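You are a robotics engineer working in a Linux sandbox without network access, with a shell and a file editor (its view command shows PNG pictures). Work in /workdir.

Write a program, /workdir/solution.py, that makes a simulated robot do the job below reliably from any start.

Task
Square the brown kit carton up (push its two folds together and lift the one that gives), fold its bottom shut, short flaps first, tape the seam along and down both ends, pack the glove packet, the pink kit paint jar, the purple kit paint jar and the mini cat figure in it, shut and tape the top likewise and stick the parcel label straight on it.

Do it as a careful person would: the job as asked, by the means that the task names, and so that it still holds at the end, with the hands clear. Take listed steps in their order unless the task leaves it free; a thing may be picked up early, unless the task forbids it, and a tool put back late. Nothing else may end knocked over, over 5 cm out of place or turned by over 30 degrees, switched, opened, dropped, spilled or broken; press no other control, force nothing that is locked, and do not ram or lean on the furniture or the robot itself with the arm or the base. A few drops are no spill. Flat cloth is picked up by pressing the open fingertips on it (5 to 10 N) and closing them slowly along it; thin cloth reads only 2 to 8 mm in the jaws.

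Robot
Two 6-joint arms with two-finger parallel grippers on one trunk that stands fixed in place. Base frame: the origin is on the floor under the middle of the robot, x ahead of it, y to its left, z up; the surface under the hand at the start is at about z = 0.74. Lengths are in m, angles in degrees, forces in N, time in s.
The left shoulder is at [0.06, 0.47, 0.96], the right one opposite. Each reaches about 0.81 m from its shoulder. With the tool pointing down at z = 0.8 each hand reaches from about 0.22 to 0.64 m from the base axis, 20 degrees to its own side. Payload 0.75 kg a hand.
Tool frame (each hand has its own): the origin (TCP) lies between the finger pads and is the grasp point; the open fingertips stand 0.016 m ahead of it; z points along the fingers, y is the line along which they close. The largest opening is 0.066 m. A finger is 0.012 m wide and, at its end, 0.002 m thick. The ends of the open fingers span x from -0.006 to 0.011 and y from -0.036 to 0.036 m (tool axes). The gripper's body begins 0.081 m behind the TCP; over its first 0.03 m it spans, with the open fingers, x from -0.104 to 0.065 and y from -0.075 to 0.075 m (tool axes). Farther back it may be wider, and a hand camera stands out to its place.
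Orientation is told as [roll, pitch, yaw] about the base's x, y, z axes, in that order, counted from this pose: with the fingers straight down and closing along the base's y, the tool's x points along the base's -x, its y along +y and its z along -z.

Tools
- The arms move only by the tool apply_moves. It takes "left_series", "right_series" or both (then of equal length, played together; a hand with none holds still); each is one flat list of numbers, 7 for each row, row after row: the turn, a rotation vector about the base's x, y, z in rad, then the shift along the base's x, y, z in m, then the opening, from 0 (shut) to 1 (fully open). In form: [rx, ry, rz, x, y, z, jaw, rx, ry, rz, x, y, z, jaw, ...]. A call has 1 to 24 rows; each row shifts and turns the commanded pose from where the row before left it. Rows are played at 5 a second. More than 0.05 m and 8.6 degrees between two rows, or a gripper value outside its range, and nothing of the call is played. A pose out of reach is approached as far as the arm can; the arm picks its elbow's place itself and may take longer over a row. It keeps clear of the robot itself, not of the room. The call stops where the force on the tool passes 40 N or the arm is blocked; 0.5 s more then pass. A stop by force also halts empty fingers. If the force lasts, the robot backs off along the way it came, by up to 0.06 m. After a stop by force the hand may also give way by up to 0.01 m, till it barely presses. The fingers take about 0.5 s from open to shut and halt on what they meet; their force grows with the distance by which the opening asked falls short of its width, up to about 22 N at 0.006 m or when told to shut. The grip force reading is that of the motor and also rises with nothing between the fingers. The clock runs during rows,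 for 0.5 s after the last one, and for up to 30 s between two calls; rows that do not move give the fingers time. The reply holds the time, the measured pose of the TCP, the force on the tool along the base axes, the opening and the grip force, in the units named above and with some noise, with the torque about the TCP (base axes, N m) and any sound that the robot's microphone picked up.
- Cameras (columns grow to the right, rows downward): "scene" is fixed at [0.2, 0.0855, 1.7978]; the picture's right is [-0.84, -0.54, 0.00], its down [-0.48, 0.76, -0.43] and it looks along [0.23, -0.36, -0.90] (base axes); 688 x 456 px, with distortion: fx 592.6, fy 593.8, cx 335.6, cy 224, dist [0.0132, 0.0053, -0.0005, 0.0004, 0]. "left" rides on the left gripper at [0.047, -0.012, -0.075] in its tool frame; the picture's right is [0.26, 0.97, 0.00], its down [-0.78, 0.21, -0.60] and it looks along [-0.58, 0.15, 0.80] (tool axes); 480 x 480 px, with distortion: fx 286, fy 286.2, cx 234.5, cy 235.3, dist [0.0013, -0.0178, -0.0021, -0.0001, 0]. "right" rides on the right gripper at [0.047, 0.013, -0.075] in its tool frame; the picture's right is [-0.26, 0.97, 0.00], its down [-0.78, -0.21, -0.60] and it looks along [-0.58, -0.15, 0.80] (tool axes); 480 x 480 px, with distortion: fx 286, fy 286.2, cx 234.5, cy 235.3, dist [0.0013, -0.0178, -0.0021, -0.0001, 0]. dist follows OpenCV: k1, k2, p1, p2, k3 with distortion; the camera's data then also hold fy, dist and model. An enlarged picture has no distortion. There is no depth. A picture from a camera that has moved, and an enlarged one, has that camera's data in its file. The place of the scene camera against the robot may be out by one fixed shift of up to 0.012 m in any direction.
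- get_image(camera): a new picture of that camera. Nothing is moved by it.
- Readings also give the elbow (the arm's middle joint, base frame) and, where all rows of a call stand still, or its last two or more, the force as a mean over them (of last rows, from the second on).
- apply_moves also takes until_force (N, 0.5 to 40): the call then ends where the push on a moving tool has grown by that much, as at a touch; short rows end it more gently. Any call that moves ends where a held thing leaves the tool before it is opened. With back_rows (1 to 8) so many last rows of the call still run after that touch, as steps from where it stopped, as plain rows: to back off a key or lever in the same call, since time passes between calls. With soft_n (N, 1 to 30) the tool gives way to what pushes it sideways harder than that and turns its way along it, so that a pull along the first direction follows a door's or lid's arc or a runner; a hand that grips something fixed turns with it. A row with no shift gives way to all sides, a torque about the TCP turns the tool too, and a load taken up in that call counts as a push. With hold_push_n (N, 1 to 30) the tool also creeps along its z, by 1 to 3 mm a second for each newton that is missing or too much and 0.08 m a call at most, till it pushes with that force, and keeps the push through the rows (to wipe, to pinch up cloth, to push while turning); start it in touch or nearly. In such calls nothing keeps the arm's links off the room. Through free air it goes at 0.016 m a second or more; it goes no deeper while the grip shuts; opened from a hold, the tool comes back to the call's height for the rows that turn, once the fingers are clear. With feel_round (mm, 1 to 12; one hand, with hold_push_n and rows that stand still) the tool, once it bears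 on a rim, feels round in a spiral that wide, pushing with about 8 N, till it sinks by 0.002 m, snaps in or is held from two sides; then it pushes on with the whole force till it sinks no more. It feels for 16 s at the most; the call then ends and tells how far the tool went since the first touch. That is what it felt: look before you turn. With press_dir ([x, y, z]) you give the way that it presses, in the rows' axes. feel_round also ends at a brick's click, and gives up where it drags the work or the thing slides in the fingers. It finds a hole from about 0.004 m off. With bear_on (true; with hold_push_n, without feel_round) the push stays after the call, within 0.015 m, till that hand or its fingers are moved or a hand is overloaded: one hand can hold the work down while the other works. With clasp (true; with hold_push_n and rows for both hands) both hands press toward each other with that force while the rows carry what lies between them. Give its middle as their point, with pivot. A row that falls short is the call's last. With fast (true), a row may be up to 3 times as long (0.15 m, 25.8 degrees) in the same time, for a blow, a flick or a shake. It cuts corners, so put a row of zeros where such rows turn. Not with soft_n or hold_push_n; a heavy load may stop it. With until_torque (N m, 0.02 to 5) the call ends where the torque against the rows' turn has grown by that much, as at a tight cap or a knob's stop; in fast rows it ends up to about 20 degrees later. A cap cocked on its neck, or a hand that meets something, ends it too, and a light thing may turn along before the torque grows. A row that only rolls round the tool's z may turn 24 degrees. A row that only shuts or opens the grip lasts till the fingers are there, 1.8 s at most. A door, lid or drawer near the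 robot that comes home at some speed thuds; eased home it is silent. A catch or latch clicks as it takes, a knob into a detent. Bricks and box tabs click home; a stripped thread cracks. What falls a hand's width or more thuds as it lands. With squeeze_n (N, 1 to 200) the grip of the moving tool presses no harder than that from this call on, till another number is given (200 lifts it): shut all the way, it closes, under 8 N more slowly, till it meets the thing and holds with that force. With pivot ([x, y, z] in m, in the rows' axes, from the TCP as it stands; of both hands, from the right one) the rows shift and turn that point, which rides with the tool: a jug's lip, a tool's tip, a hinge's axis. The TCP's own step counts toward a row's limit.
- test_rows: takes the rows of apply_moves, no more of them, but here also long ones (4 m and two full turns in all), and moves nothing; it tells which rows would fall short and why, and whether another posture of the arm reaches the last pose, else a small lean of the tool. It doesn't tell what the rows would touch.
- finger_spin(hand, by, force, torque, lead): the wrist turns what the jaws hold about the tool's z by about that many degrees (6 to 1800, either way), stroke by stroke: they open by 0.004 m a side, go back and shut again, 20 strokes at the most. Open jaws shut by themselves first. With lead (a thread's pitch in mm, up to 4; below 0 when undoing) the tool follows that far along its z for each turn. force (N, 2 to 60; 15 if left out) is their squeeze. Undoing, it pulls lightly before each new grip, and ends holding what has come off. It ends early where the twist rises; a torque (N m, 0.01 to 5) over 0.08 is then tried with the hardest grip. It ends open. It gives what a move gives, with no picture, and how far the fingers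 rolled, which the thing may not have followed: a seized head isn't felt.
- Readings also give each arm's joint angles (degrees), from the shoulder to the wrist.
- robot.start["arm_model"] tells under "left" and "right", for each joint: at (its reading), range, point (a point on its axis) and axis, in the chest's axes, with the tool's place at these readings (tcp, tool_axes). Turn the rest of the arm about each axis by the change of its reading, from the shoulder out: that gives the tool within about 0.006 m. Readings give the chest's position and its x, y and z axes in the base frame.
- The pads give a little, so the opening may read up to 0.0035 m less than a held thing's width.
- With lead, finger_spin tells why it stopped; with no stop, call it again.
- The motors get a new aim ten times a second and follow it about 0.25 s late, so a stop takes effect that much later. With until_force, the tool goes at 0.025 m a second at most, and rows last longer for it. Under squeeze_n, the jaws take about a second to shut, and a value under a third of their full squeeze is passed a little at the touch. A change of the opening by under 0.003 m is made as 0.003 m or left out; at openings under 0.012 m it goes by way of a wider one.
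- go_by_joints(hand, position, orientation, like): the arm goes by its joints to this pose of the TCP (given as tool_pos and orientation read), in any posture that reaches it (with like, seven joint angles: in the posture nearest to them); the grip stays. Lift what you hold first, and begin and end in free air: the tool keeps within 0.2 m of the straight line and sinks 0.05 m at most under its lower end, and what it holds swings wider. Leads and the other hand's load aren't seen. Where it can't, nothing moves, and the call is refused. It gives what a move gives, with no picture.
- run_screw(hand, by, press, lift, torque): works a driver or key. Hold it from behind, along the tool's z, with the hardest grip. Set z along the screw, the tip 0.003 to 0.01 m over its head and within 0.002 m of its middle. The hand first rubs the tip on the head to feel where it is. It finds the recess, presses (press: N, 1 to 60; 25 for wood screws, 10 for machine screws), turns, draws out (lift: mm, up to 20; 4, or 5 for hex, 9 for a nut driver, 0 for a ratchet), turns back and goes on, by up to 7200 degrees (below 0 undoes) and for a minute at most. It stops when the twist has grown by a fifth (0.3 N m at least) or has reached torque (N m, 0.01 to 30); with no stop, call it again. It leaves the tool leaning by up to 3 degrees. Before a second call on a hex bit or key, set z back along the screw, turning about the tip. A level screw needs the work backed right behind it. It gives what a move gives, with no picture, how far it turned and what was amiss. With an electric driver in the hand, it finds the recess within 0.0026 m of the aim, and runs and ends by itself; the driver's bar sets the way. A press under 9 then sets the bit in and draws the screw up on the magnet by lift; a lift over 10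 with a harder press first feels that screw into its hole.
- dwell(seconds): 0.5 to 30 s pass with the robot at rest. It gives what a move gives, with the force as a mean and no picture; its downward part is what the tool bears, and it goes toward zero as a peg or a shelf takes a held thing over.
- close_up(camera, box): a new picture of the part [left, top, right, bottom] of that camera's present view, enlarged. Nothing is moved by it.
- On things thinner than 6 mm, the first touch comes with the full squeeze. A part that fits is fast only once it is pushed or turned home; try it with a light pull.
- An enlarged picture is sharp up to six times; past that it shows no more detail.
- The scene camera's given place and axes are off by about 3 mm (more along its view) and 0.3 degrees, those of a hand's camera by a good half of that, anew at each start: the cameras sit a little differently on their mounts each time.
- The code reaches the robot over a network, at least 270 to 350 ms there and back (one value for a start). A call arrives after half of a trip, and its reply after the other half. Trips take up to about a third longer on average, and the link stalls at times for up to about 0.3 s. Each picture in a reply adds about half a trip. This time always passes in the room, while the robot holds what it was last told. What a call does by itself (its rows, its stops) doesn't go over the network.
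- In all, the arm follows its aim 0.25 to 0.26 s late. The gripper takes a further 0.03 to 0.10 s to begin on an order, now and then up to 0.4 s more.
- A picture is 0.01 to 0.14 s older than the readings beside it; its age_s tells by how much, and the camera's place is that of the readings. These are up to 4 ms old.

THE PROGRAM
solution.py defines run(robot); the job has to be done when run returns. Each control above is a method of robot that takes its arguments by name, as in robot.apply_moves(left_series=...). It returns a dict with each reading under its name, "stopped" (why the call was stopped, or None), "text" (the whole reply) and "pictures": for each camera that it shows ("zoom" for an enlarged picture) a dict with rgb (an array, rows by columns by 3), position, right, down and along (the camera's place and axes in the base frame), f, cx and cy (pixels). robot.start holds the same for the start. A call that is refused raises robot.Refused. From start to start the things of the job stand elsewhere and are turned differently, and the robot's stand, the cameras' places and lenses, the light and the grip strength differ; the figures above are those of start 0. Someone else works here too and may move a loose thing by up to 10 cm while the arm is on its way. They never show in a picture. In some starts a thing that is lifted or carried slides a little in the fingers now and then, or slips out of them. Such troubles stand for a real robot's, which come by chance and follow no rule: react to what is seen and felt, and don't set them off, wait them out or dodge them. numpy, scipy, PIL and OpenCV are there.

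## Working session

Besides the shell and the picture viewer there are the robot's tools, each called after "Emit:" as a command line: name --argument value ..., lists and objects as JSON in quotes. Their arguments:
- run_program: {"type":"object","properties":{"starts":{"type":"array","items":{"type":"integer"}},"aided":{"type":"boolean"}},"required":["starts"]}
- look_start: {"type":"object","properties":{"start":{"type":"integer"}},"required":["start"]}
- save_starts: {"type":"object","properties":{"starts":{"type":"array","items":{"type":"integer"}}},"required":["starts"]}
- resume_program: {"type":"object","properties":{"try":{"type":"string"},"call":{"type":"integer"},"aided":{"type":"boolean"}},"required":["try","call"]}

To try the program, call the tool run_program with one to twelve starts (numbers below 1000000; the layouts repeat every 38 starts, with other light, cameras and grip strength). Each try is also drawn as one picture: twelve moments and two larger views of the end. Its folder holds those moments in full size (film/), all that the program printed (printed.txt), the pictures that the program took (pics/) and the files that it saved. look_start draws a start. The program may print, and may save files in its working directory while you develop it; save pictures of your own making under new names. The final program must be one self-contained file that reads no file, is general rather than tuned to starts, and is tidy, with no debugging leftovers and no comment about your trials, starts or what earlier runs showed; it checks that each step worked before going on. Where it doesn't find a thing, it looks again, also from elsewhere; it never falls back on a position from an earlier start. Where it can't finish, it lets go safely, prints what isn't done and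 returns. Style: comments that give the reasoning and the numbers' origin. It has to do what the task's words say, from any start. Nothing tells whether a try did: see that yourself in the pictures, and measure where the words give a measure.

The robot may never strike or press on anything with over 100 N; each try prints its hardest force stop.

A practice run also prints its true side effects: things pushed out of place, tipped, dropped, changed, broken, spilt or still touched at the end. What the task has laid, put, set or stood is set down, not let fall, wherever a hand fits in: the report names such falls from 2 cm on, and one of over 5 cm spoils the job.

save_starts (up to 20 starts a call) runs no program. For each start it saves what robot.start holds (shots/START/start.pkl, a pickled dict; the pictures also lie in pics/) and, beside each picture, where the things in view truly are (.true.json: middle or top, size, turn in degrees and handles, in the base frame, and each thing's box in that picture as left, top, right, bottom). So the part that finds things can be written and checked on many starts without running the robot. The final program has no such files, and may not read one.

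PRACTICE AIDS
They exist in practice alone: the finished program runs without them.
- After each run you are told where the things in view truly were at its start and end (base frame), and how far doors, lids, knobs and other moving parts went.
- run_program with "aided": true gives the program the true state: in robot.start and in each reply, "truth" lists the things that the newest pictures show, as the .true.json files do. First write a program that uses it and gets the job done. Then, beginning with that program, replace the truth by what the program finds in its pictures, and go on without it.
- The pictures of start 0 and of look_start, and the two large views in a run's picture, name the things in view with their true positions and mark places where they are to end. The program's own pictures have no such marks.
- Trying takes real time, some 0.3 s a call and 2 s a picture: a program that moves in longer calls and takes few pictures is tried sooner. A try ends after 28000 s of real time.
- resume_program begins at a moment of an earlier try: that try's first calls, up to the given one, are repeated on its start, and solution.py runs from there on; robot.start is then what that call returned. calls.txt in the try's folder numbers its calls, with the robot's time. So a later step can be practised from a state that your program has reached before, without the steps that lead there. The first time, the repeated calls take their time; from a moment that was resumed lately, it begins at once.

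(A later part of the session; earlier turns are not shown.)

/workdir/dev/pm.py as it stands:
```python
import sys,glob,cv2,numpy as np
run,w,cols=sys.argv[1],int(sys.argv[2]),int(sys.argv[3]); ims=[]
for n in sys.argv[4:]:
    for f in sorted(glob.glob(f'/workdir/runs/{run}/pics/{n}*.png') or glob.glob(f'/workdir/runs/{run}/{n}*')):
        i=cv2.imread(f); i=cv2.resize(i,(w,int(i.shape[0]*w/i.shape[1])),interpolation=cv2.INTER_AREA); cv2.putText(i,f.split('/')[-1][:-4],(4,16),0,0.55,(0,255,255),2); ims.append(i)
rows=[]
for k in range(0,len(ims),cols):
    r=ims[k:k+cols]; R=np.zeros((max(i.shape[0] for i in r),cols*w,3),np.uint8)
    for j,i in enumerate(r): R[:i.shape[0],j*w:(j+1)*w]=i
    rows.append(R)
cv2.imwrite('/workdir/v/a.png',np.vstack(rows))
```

View /workdir/v/b.png

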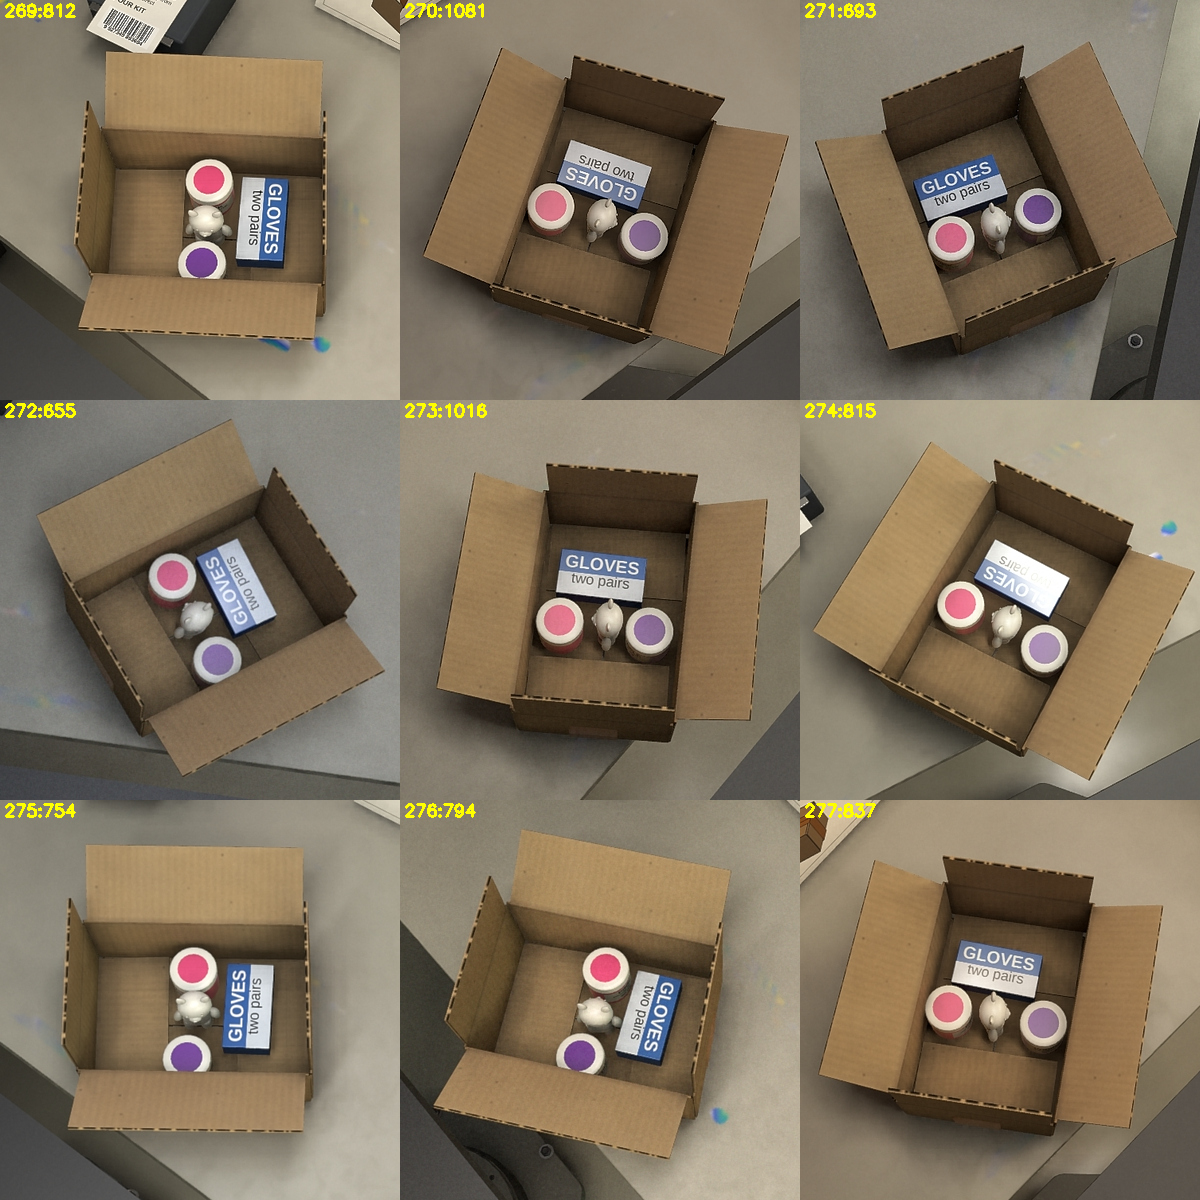

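View /workdir/v/a.png

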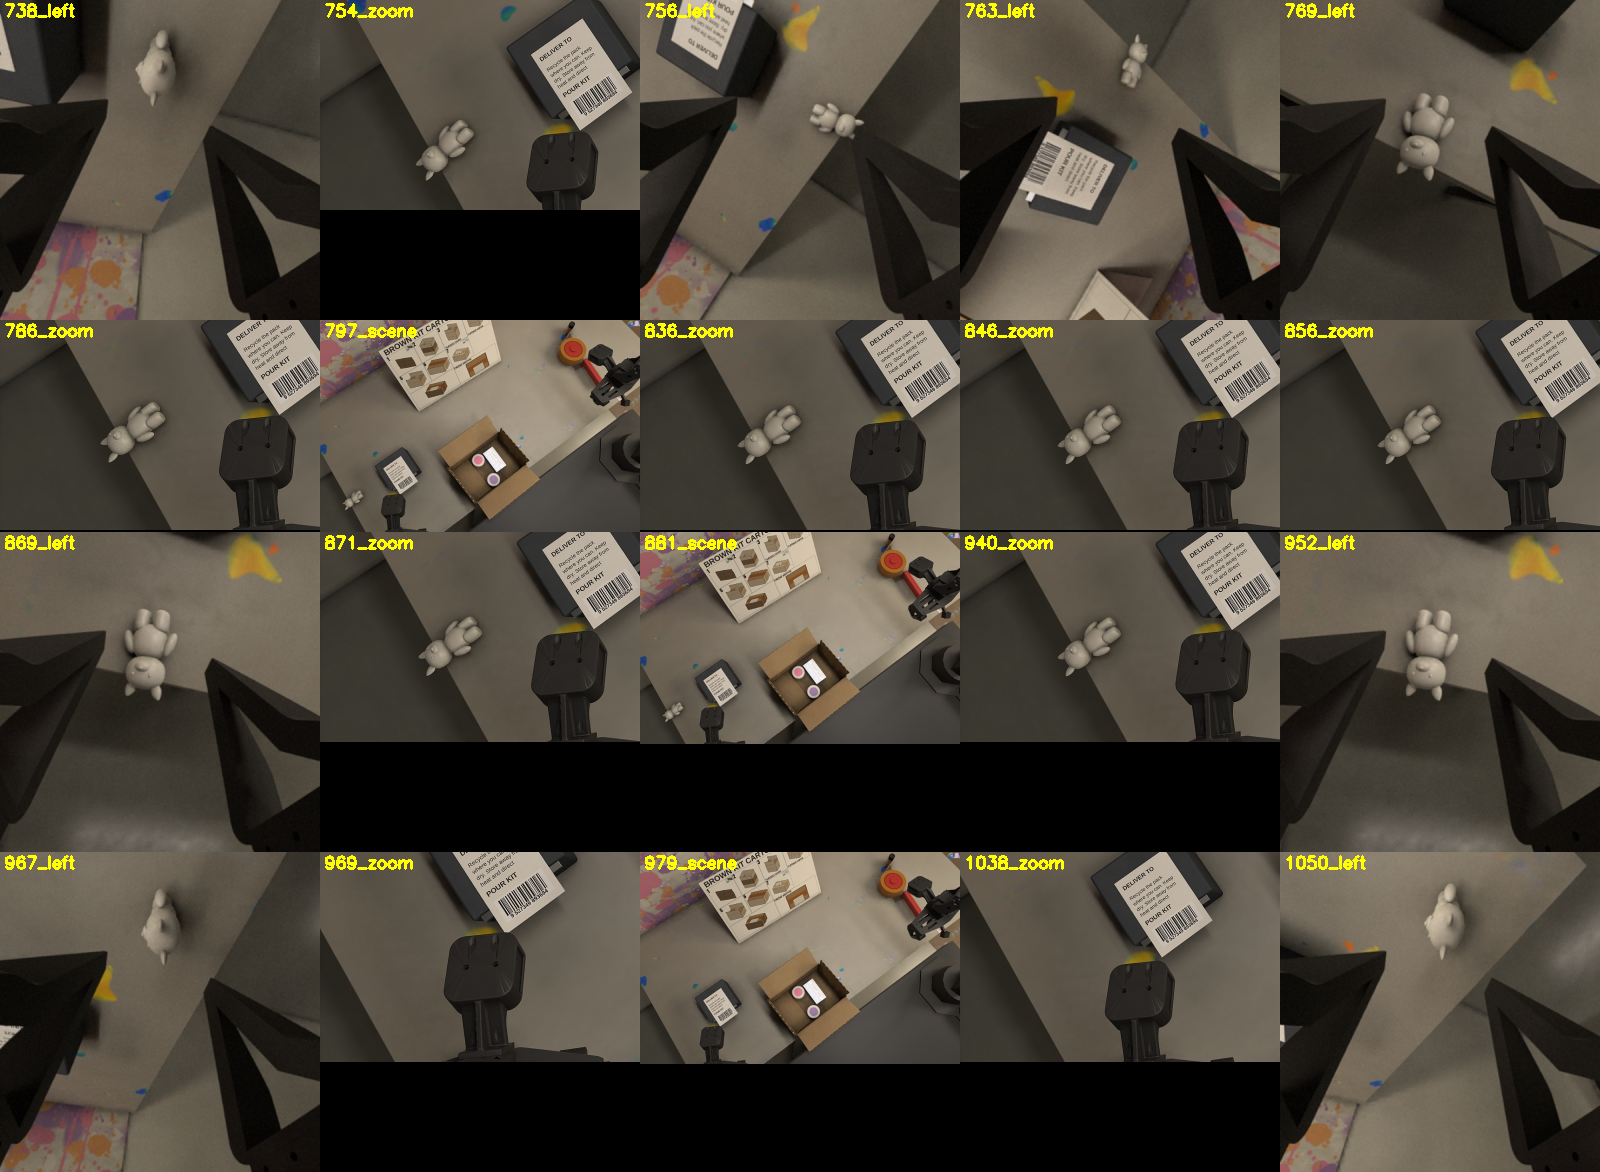

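```bash
cd /workdir; cat src/e_eyes.py
```

```text
# ---------------------------------------------------------------- finding things

PACKET, PINK, PURPLE, CAT = 'glove packet', 'pink jar', 'purple jar', 'cat figure'
FEEDER, EMPTY, GUN, LEAFLET = 'label feeder', 'empty feeder', 'tape gun', 'leaflet'
SIZES = {PACKET: (0.09, 0.048, 0.026), PINK: (0.048, 0.048, 0.05), PURPLE: (0.048, 0.048, 0.05), CAT: (0.048, 0.031, 0.077),
         FEEDER: (0.12, 0.145, 0.077), EMPTY: (0.12, 0.145, 0.077), GUN: (0.31, 0.13, 0.06), LEAFLET: (0.1, 0.43, 0.29)}
# Where these boxes lie in their things' frames, if not at the origin. The leaflet leans back.
MIDDLES = {FEEDER: pose((0, 0.014, -0.0375)), EMPTY: pose((0, 0.014, -0.0375)), GUN: pose((-0.035, -0.009, 0)),
           LEAFLET: pose((0.087, 0, 0.125), rot(Y, 15))}
JAR = [(1, ring(0, 0.0158, 0.025)), (-0.8, ring(0.0162, 0.022, 0.025))]
# For each thing: the height of its frame, the turns to try, and its pattern, measured in close-ups.
# The feeder's frame is that of the label, which juts out toward -y. The gun's is its roll's,
# and the leaflet's is in the middle of its foot.
LOOKS = {
    PINK: (0.025, [0], [('pink', *patch) for patch in JAR]),
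    PURPLE: (0.025, [0], [('purple', *patch) for patch in JAR]),
    PACKET: (0.013, range(0, 360, 10), [('blue', 0.8, border(-0.045, 0.045, 0, 0.024, 0.013, -0.004, 0.002)),
                                        ('blue', -0.6, border(-0.045, 0.045, -0.024, 0, 0.013, -0.004, 0.002)),
                                        ('light', 0.5, border(-0.045, 0.045, -0.024, 0, 0.013, -0.004, 0.002)),
                                        ('light', -0.5, border(-0.045, 0.045, -0.024, 0, 0.013, 0.004, 0.002))]),
    FEEDER: (0.075, range(0, 360, 6), [('light', 1, border(-0.038, 0.038, -0.057, 0.057, 0, -0.005, 0.0025)),
                                       ('light', -0.7, border(-0.038, 0.038, -0.057, 0.057, 0, 0.005, 0.0025)),
                                       ('light', -0.3, rectangle(-0.055, 0.055, 0.06, 0.08, 0, 0.005))]),
    EMPTY: (0.075, np.arange(-42, 43, 6), [('dark', weight, border(-0.06, 0.06, -0.0325, 0.0855, z, width))
                                           for weight, z, width in ((0.7, 0, -0.006), (0.3, -0.075, -0.006), (-0.5, 0, 0.006))]),
    GUN: (0.029, range(0, 360, 5), [('red', 0.4, ring(0.026, 0.037, 0.025, 0.003)), ('orange', 0.3, ring(0.039, 0.05, 0.025, 0.003)),
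                                    ('red', 0.4, rectangle(-0.185, -0.07, -0.034, -0.015, 0)),
                                    ('red', -0.2, rectangle(-0.185, -0.07, -0.054, -0.036, 0)),
                                    ('red', -0.2, rectangle(-0.185, -0.07, -0.013, 0.005, 0))]),
    LEAFLET: (0, range(-20, 21, 2), [('white', 1, rectangle(0.002, 0.014, -0.21, 0.21, 0.003, 0.006)),
                                     ('white', -1, rectangle(-0.014, -0.002, -0.21, 0.21, 0, 0.006))])}
# A gun that has fallen may stand on its roller, on its roll, or lie upside down: how it is then turned, and
# the height of its frame. Points inside its handle, its roll and its loose tape show from any side.
RING = np.array([[cos(a), sin(a), 0] for a in range(0, 360, 12)])
GUN_RESTS = [(rot(Y, -6.4) @ rot(X, 90), 0.059), (rot(Y, -19) @ rot(X, -90), 0.05), (rot(X, 180), 0.027)]
GUN_CORE = [('red', weight, np.vstack([(x, -0.0235, 0) + radius * RING[::3, ::-1] for x in np.linspace(-0.18, -0.07, 20)]))
            for weight, radius in ((0.5, 0.009), (-0.4, 0.025))] + [
    ('orange', 0.3, 0.046 * RING),
    ('orange', 0.3, np.vstack([np.linspace((0.07, -0.003, z), (0.11, -0.055, z), 20) for z in (-0.015, 0, 0.015)]))]
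# The cat is as grey as the table and shows only by its shape, here in mm: head, body, muzzle,
# ears, arms and legs.
CAT_PARTS = np.array([[(0, 1.5, 17), (18, 14.7, 14.5)], [(0, 0.5, -9), (13.5, 12.5, 14)], [(0, -11.5, 14), (6, 5, 4)]]
                     + [[(sign * x, 0.5, z), half] for sign in (-1, 1) for x, z, half in (
                         (11.5, 34, (5, 3, 7)), (16.5, -10.5, (6, 5, 10)), (8, -27.5, (5, 8, 10.5)))]) / 1000
CAT_RESTS = [np.eye(3), rot(X, -90)]  # on its feet or on its back; on its face it looks much the same
# The scores from which a match is believed, about midway between true and false ones.
SURE = {PINK: 0.5, PURPLE: 0.5, PACKET: 0.33, FEEDER: 0.4, EMPTY: 0.33, GUN: 0.33, CAT: 0.35, LEAFLET: 0.2}
# Each hand looks from these places (x, y, height) at these spots on the table, with its wrist
# rolled by so much. They differ in all the joints, so that each joint's error shows, and
# between them they see each spot from about three sides.
SURVEY = {'left': [((0.20, 0.20, 1.14), (0.36, 0.35), 60), ((0.44, 0.45, 1.13), (0.44, 0.25), -60),
                   ((0.32, 0.45, 1.14), (0.36, 0.25), -60), ((0.27, 0.27, 1.10), (0.42, 0.28), 0),
                   ((0.36, 0.27, 1.09), (0.54, 0.14), 60), ((0.45, 0.17, 1.04), (0.47, -0.12), 60),
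                   ((0.42, 0.07, 1.08), (0.52, -0.12), 120), ((0.30, 0.03, 1.02), (0.42, -0.22), -120),
                   ((0.26, 0.12, 1.08), (0.42, -0.04), 0)],
          'right': [((0.30, -0.52, 1.09), (0.47, -0.60), 0), ((0.44, -0.46, 1.06), (0.46, -0.62), 120),
                    ((0.47, -0.42, 1.05), (0.45, -0.20), 60), ((0.42, -0.14, 1.07), (0.52, 0.0), -120),
                    ((0.29, -0.12, 1.05), (0.45, -0.25), 120), ((0.27, -0.33, 1.10), (0.44, -0.22), 0)]}


def box_points(size):
    x, y, z = np.asarray(size) / 2
    return solid((-z, -x, x, -y, y), (z, -x, x, -y, y), 0.012)


def standing(x, y, z, yaw):
    return pose((x, y, z), rot(Z, yaw))


def toppled(frame):
    return bool(frame[2, 2] < 0.5)


class Eyes(Body):
    def __init__(self, robot):
        super().__init__(robot)
        self.box = None
        self.places = {}  # the frames of the loose things on the table
        self.confirmed = self.front = self.left_edge = None
        self.overhead = View(robot.start['pictures']['scene'])
        self.overhead_fix = np.eye(4)
        self.mounts = {side: inv(arm.read_pose) @ camera_pose(robot.start['pictures'][side])
                       for side, arm in self.arms.items()}
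        self.mount_fix = dict.fromkeys(HANDS, np.eye(4))
        self.homes = {side: self.choose_home(side) for side in HANDS}

    def choose_home(self, side):
        """Where the scene camera looks over an arm, that arm waits turned outward. If the camera is so
        low that the elbow still hides the carton, the right arm also stretches out."""
        work = np.array(list(product(np.arange(0.26, 0.6, 0.05), np.arange(-0.28, 0.06, 0.05), (TABLE, 0.98))))
        sight = np.linspace(work, self.overhead.T[:3, 3], 50)

        def hidden(T):
            gaps = np.minimum(cKDTree(at(T, hand_points(side, OPENING))).query(sight)[0],
                              cKDTree(link_points(side, ik(side, T))).query(sight)[0] - LINK_RADIUS)
            return np.clip(0.025 - gaps.min(0), 0, 0.04).mean()

        turns = (0, 25, 50, 75, 100) if side == 'left' else (0, -25, -50, -75)
        home = min((turned(HOME[side], Z, turn, SHOULDER[side]) for turn in turns), key=hidden)
        stretched = turned(shifted(HOME[side], vec(0.31, 0, -0.1)), Z, -85, SHOULDER[side]) if side == 'right' else home
        return stretched if hidden(stretched) < hidden(home) - 0.002 else home

    def things(self, without=()):
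        return [(frame @ MIDDLES.get(name, np.eye(4)), SIZES[name]) for name, frame in self.places.items() if name not in without]

    def around(self, without=()):
        """The things on the table and the carton as boxes, less the named things and flaps."""
        return self.things(without) + (self.box.parts(without) if self.box else [])

    def aim_camera(self, side, eye, target, roll):
        """The tool's pose for a look at the target, which is kept above the fingers in the picture."""
        along = unit(np.subtract(target, eye))
        outward = unit((np.asarray(eye) - SHOULDER[side]) * vec(1, 1, 0))
        right = unit(np.cross(rot(along, roll) @ (outward + Z), along))
        axes = rot(right, -16) @ np.column_stack([right, np.cross(along, right), along])
        return pose(eye, axes) @ inv(self.mounts[side])

    def view(self, picture, side=None):
        """A picture with its camera's corrected pose, and with the robot masked out."""
        view = View(picture)
        if side:
            q = ik(side, view.given @ inv(self.mounts[side]))
            view.side, view.q = side, self.arms[side].q if q is None else q
        self.place_camera(view)
        for arm in self.arms.values():
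            if arm.side == side:
                for finger in finger_points(arm.width):
                    view.hide(at(arm.true_pose(view.q), finger), 8)
            else:
                view.hide_balls(at(arm.tcp, hand_points(arm.side, arm.width)[::3]), 0.016)
                view.hide_balls(np.vstack([link_points(arm.side, arm.q + arm.zero), SHOULDER[arm.side] - 0.06 * Z]), 0.055)
        view.balance()
        return view

    def place_camera(self, view):
        side = view.side
        view.T = (self.arms[side].true_pose(view.q) @ self.mounts[side] @ self.mount_fix[side] if side
                  else self.overhead_fix @ view.given)

    def look(self, camera):
        return self.view(self.call('get_image', camera=camera)['pictures'][camera], camera if camera in HANDS else None)

    def look_down(self, middle, radius):
        """An enlarged part of the scene camera's picture."""
        half = self.overhead.K[0, 0] * radius / norm(middle - self.overhead.T[:3, 3]) * vec(1.3, 1)
        last = np.subtract(self.overhead.free.shape[::-1], 1)
        corners = np.clip(np.clip(self.overhead.pixels(middle), 0, last) + [-half, half], 0, last)
        return self.view(self.call('close_up', camera='scene', box=corners.astype(int).ravel().tolist())['pictures']['zoom'])

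    def go_home(self, *sides):
        for side in sides:
            if norm(self.arms[side].goal - self.homes[side]) > 0.001:
                self.travel(side, self.homes[side], self.around())
            if self.arms[side].lost:
                self.jump(side, self.arms[side].aim)

    def look_round(self, side, stations):
        """Views from those of these stations that the hand has room for."""
        views = []
        self.go_home(OTHER[side])
        for eye, target, roll in stations:
            T = self.aim_camera(side, eye, (*target, TABLE), roll)
            if self.rate(side, [[T]], self.around(), OPENING)[0] > 0.012:
                self.travel(side, T, self.around(), OPENING)
                views.append(self.look(side))
        return views

    def look_everywhere(self):
        views = [self.look('scene'), self.look_down(vec(0.45, -0.23, TABLE), 0.25), self.look_down(vec(0.45, 0.17, 0.77), 0.22)]
        views += [view for side in HANDS for view in self.look_round(side, SURVEY[side])]
        self.go_home(*HANDS)
        return views

    def find_edges(self, views):
        """The table's front and left edges: where the plan of it gets darker along its whole length."""
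        light, points = plan(views, 'light', TABLE), grid(TABLE)
        xs, ys = points[:, 0, 0], points[0, :, 1]
        rise = np.median((np.roll(light, -1, 0) - np.roll(light, 1, 0))[:, (ys > -0.7) & (ys < 0.3)], 1)
        fall = np.median((np.roll(light, 1, 1) - np.roll(light, -1, 1))[(xs > 0.35) & (xs < 0.7)], 0)
        self.front = xs[np.argmax(rise * (xs > 0.16) * (xs < 0.33))]
        fall[-1] = 0.05  # where no edge shows, the table goes on beyond the plan
        self.left_edge = ys[np.argmax(fall * (ys > 0.3))]

    def match(self, name, views, near=vec(0.45, 0, 0), radius=1.0, decoys=(), fallen=(False,)):
        """The score and the frame of a thing's best match within that distance from a point;
        fallen tells whether it is sought as it should stand, toppled, or both."""
        points = grid(TABLE + 0.03)
        away = lambda point: np.linalg.norm((points - point)[..., :2], axis=-1)
        x, y = points[..., 0], points[..., 1]
        allowed = (away(near) < radius) & (x > self.front + 0.02) & (y < self.left_edge - 0.015)
        allowed &= x > 0.58 if name == LEAFLET else x < 0.7
        for decoy in decoys:
            allowed &= away(decoy) > 0.03
        if name == CAT:
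            return self.match_cat(views, near, radius, allowed, [CAT_RESTS[rest] for rest in fallen])
        height, yaws, pattern = LOOKS[name]
        if name == EMPTY:  # it looks alike from all four sides
            yaws = yaws + heading(self.places[name][:3, 0])
        matches, looks = [], [(np.eye(3), height, pattern)] + [(*rest, GUN_CORE) for rest in GUN_RESTS if name == GUN and any(fallen)]
        for R, height, pattern in looks:
            pattern = [(colour, weight, points @ R.T) for colour, weight, points in pattern]
            score = lambda T: likeness(views, pattern, T)[0]
            frame = refine(score, search(views, pattern, TABLE + height, yaws, allowed), 3 * (len(yaws) > 1))
            matches.append((score(frame), frame @ pose(R=R)))
        return max(matches, key=lambda match: match[0])

    def match_cat(self, views, near, radius, allowed, rests):
        """Drawing the cat is slow, so it is only tried where something grey stands up from the table."""
        def vacant(points):
            return np.min([(np.abs(at(inv(T), points)) - np.divide(size, 2))[..., :2].max(-1) for T, size in self.around([CAT])], 0) > 0.008

        points, matches = grid(TABLE + 0.03), [(0, pose(near))]
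        allowed = allowed & vacant(points)
        for R in rests:
            parts = np.stack([CAT_PARTS[:, 0] @ R.T, np.abs(CAT_PARTS[:, 1] @ R.T)], 1)
            half = np.abs(R[2]) @ SIZES[CAT] / 2
            relief = (np.prod([plan(views, 'relief', TABLE + k * half) for k in (0.8, 1.17, 1.55)], 0) ** (1 / 3) + 1e-6) * allowed
            peaks = np.argwhere((relief == ndimage.maximum_filter(relief, 9)) & allowed)
            spots = [(points[i, j], relief[i, j] / relief.max()) for i, j in peaks] if radius > 0.03 else [(near, 1)]
            for spot, share in sorted(spots, key=lambda spot: -spot[1])[:4]:
                score, frame = match_figure(views, parts, vec(*spot[:2], TABLE + half), range(0, 360, 15), 0.032 if toppled(R) else 0.02)
                matches.append((score * (1 + share) * (1 + vacant(frame[:3, 3])) / 4, frame @ pose(R=R)))
        return max(matches, key=lambda match: match[0])

    def survey(self):
        """Finds everything, and with it the errors of the arms and cameras."""
        for side in HANDS + HANDS:  # one hand may be in the other's way at first
            if norm(self.arms[side].goal[:3, 3] - self.homes[side][:3, 3]) > 0.001:
                self.jump(side, ik(side, self.homes[side]))
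        self.go_home(*HANDS)
        for _ in range(3):
            views = self.look_everywhere()
            # Only the scene camera is well placed as yet, so its wide picture counts four times.
            flat = search(views[:1] * 3 + views, FLAT, TABLE, range(-150, -29, 5), grid(0)[..., 0] < 0.66)
            if self.calibrate(views[1:], flat):
                break
        else:
            raise Trouble('the flat carton is not to be seen')
        self.place_camera(views[0])
        self.find_edges(views)
        for name in (LEAFLET, FEEDER, GUN, PINK, PURPLE, PACKET, CAT):
            score, self.places[name] = self.match(name, views)
            if score < SURE[name]:
                self.find_again(name)

    def look_closer(self, name, near):
        """Matches a thing in views from round that point. The other hand helps where the nearer one lacks room."""
        views = [self.look_down(near, 0.15)]
        for side in sorted(HANDS, key=lambda side: norm(near - SHOULDER[side])):
            back = unit((SHOULDER[side] - near) * vec(1, 1, 0))
            far = max(0.07, norm(near - SHOULDER[side]) - 0.58)
            for out, aside in ((far, 45), (far + 0.09, 45), (far + 0.16, 20)):
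                if len(views) < 4 and out < 0.33:
                    views += self.look_round(side, [((*(near + out * rot(Z, turn) @ back)[:2], 1.05), near[:2], turn) for turn in (-aside, aside)])
        self.go_home(*HANDS)
        return self.match(name, views, near, 0.14 + 0.06 * (name == GUN), fallen=(False, True))

    def find_again(self, name):
        """Looks for a thing from several sides near its last place, and then all over the table."""
        self.go_home(*HANDS)
        matches, views = [self.look_closer(name, self.places[name][:3, 3])], []
        while matches[-1][0] < SURE[name] and len(matches) < 4:
            views = views or self.look_everywhere()
            guess = self.match(name, views, decoys=[frame[:3, 3] for _, frame in matches], fallen=(False, True))[1]
            matches.append(self.look_closer(name, guess[:3, 3]))
        score, self.places[name] = max(matches, key=lambda match: match[0] * (1.3 if match is matches[0] else 1))
        if score < 0.5 * SURE[name]:
            raise Trouble(f'the {name} is not to be seen')

    def check_place(self, side, name):
        """Looks at a thing from the hand just over it, or else from the scene camera. Gives the move
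        from its supposed place to its true one, or None if the way to it has to be planned anew."""
        old = self.places[name]
        view = self.look(side) if side else self.look_down(old[:3, 3], 0.17)
        # Someone may have moved it by 10 cm. One picture doesn't do to find the cat that far off.
        score, frame = max((self.match(name, [view], old[:3, 3], radius, fallen=[toppled(old)])
                            for radius in (0.02, 0.11)[:2 - (name == CAT)]), key=lambda match: match[0])
        behind_arm = not side and likeness([view], LOOKS[name][2][:1], old)[1] < 0.5
        if score >= SURE[name] and not behind_arm:
            self.places[name] = slid(old, (*(frame - old)[:2, 3], wrap(heading(frame[:3, 0]) - heading(old[:3, 0]), 180)))
        elif old is not self.confirmed:
            self.find_again(name)
            if norm((self.places[name] - old)[:2, 3]) < 0.01:  # it is there, but shows badly from above
                self.confirmed = self.places[name]
            return None
        return self.places[name] @ inv(old) if norm((self.places[name] - old)[:2, 3]) < 0.025 else None

    def calibrate(self, views, first):
        """Fits the errors of the arms and cameras, so that all views agree on the flat carton's
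        edges. The spreads are those that the robot's description gives, in degrees and mm."""
        arm_spread = [0.7, 0.4, 0.4, 2.5, 1.5, 2.5] + [3] * 3 + [0.15] * 3 + [1.5] * 3 + [0.2] * 3
        spread = vec(30, 30, 10, *[8] * 3, *[0.3] * 3, *arm_spread * 2)
        edges, self.box = flat_edges(), Tube(first)

        def adopt(p):
            self.box.frame = slid(first, p[:3] * (0.001, 0.001, 1))
            self.overhead_fix = nudge(p[3:9], self.overhead.given[:3, 3])
            for (side, arm), (zero, base, mount) in zip(self.arms.items(), p[9:].reshape(2, 3, 6)):
                arm.zero, arm.base, self.mount_fix[side] = zero, nudge(base, SHOULDER[side]), nudge(mount)
            for view in views:
                self.place_camera(view)

        def misses(p):
            adopt(p)
            points = at(self.box.frame, edges[:, 0])
            return [((view.pixels(points[found]) - pixels[found]) * normals[found]).sum(1)
                    for view, (found, pixels, normals) in zip(views, steps)]

        def costs(p):
            # Edges that were mistaken for others weigh little; neighbours share their errors.
            miss, scale = np.concatenate(misses(p)), reach / 5
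            return np.r_[np.sign(miss) * scale * np.sqrt(np.log1p((miss / scale) ** 2)) / 2, p / spread]

        p = np.zeros(len(spread))
        images = [tint(view, 'brown') * np.exp(np.minimum(view.colours[..., 0], 0)) for view in views]
        for reach in (40, 25, 12, 5, 3):
            adopt(p)
            steps = [find_steps(view, image, at(self.box.frame, edges), reach, 0.15) for view, image in zip(views, images)]
            p = least_squares(costs, p, x_scale=spread, max_nfev=6).x
        good = [(view.side, (np.abs(miss) < 1).sum()) for view, miss in zip(views, misses(p))]
        return all(sum(count for other, count in good if other == side) > 100 for side in HANDS)
```

```bash
cd /workdir && ls runs/133_start278/pics | grep png | sed 's/.png//' | sort -n | awk -F_ '$1>330' | tr '\n' ' '; echo; grep -v "apply_moves$\|close_up$\|get_image$\|go_by_joints$" runs/133_start278/calls.txt | head; python3 dev/pm.py 133_start277 320 5 747_ 763_ 765_ 775_ 791_ 793_ 805_
```

```text
336_zoom 398_zoom 399_zoom 401_right 403_right 406_right 408_right 414_zoom 416_right 418_right 425_zoom 427_right 429_right 434_right 436_right 439_zoom 441_right 443_right 445_right 447_right 452_right 454_right 457_right 470_right 482_right 486_zoom 489_right 491_right 493_right 495_right 497_zoom 501_right 503_right 506_right 521_right 534_right 538_right 541_right 546_zoom 548_right 550_right 552_right 554_right 559_right 563_zoom 566_right 569_zoom 571_right 573_right 575_right 577_right 582_right 585_right 587_zoom 589_right 591_right 594_right 596_right 603_right 606_right 609_right 622_right 635_right 637_zoom 639_right 641_right 643_right 645_right 647_zoom 664_zoom 677_zoom 680_right 683_right 686_right 702_right 715_right 720_right 734_right 744_right 758_zoom 763_right 776_right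 789_right 806_right 820_right 834_right 849_right 866_right 880_zoom 884_right 897_right 912_right 929_right 934_right 939_right 945_right 957_right 961_zoom 962_zoom 963_zoom 964_zoom 965_zoom 
146 277.9 s dwell
174 342.6 s dwell
189 369.6 s dwell
219 422.5 s dwell
271 514.8 s dwell
274 518.7 s dwell
```

View /workdir/v/a.png

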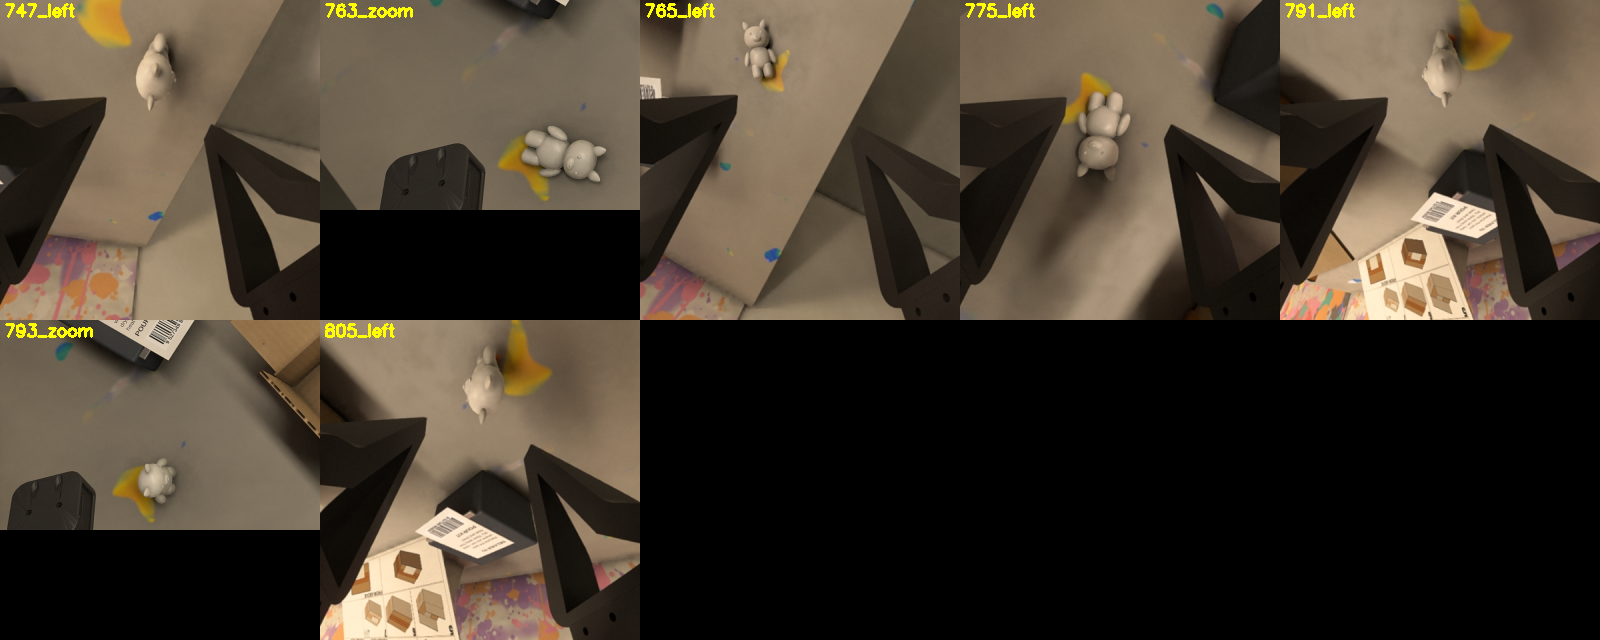

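```bash
cd /workdir && python3 dev/pm.py 133_start278 400 4 398_ 399_ 401_ 403_ 414_ 425_ 439_ 457_ 470_ 486_ 506_ 546_ 569_ 587_ 637_ 647_ 702_ 758_ 880_ 957_; sed -n '385,402p;452,490p' runs/133_start278/calls.txt | tr '\n' ';'
```

```text
385 716.0 s apply_moves;386 717.0 s apply_moves;387 717.3 s get_image;388 720.7 s apply_moves;389 721.0 s get_image;390 727.7 s apply_moves;391 728.0 s close_up;392 731.0 s apply_moves;393 731.4 s get_image;394 735.2 s apply_moves;395 735.5 s get_image;396 738.9 s apply_moves;397 739.2 s get_image;398 741.9 s apply_moves;399 742.1 s get_image;400 744.6 s apply_moves;401 749.5 s apply_moves;402 754.4 s apply_moves;452 839.1 s apply_moves;453 839.5 s get_image;454 842.7 s apply_moves;455 843.7 s apply_moves;456 844.0 s get_image;457 847.3 s apply_moves;458 849.0 s apply_moves;459 850.0 s apply_moves;460 851.0 s apply_moves;461 852.4 s apply_moves;462 854.3 s apply_moves;463 855.7 s apply_moves;464 857.5 s apply_moves;465 858.5 s apply_moves;466 859.5 s apply_moves;467 860.5 s apply_moves;468 861.6 s apply_moves;469 862.7 s apply_moves;470 863.1 s get_image;471 866.7 s apply_moves;472 867.8 s apply_moves;473 868.8 s apply_moves;474 869.8 s apply_moves;475 871.2 s apply_moves;476 872.2 s apply_moves;477 873.6 s apply_moves;478 875.2 s apply_moves;479 876.3 s apply_moves;480 877.3 s apply_moves;481 878.3 s apply_moves;482 879.4 s apply_moves;483 879.7 s get_image;484 884.9 s apply_moves;485 885.9 s apply_moves;486 886.9 s apply_moves;487 887.2 s get_image;488 891.3 s apply_moves;489 892.3 s apply_moves;490 892.6 s get_image;
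```

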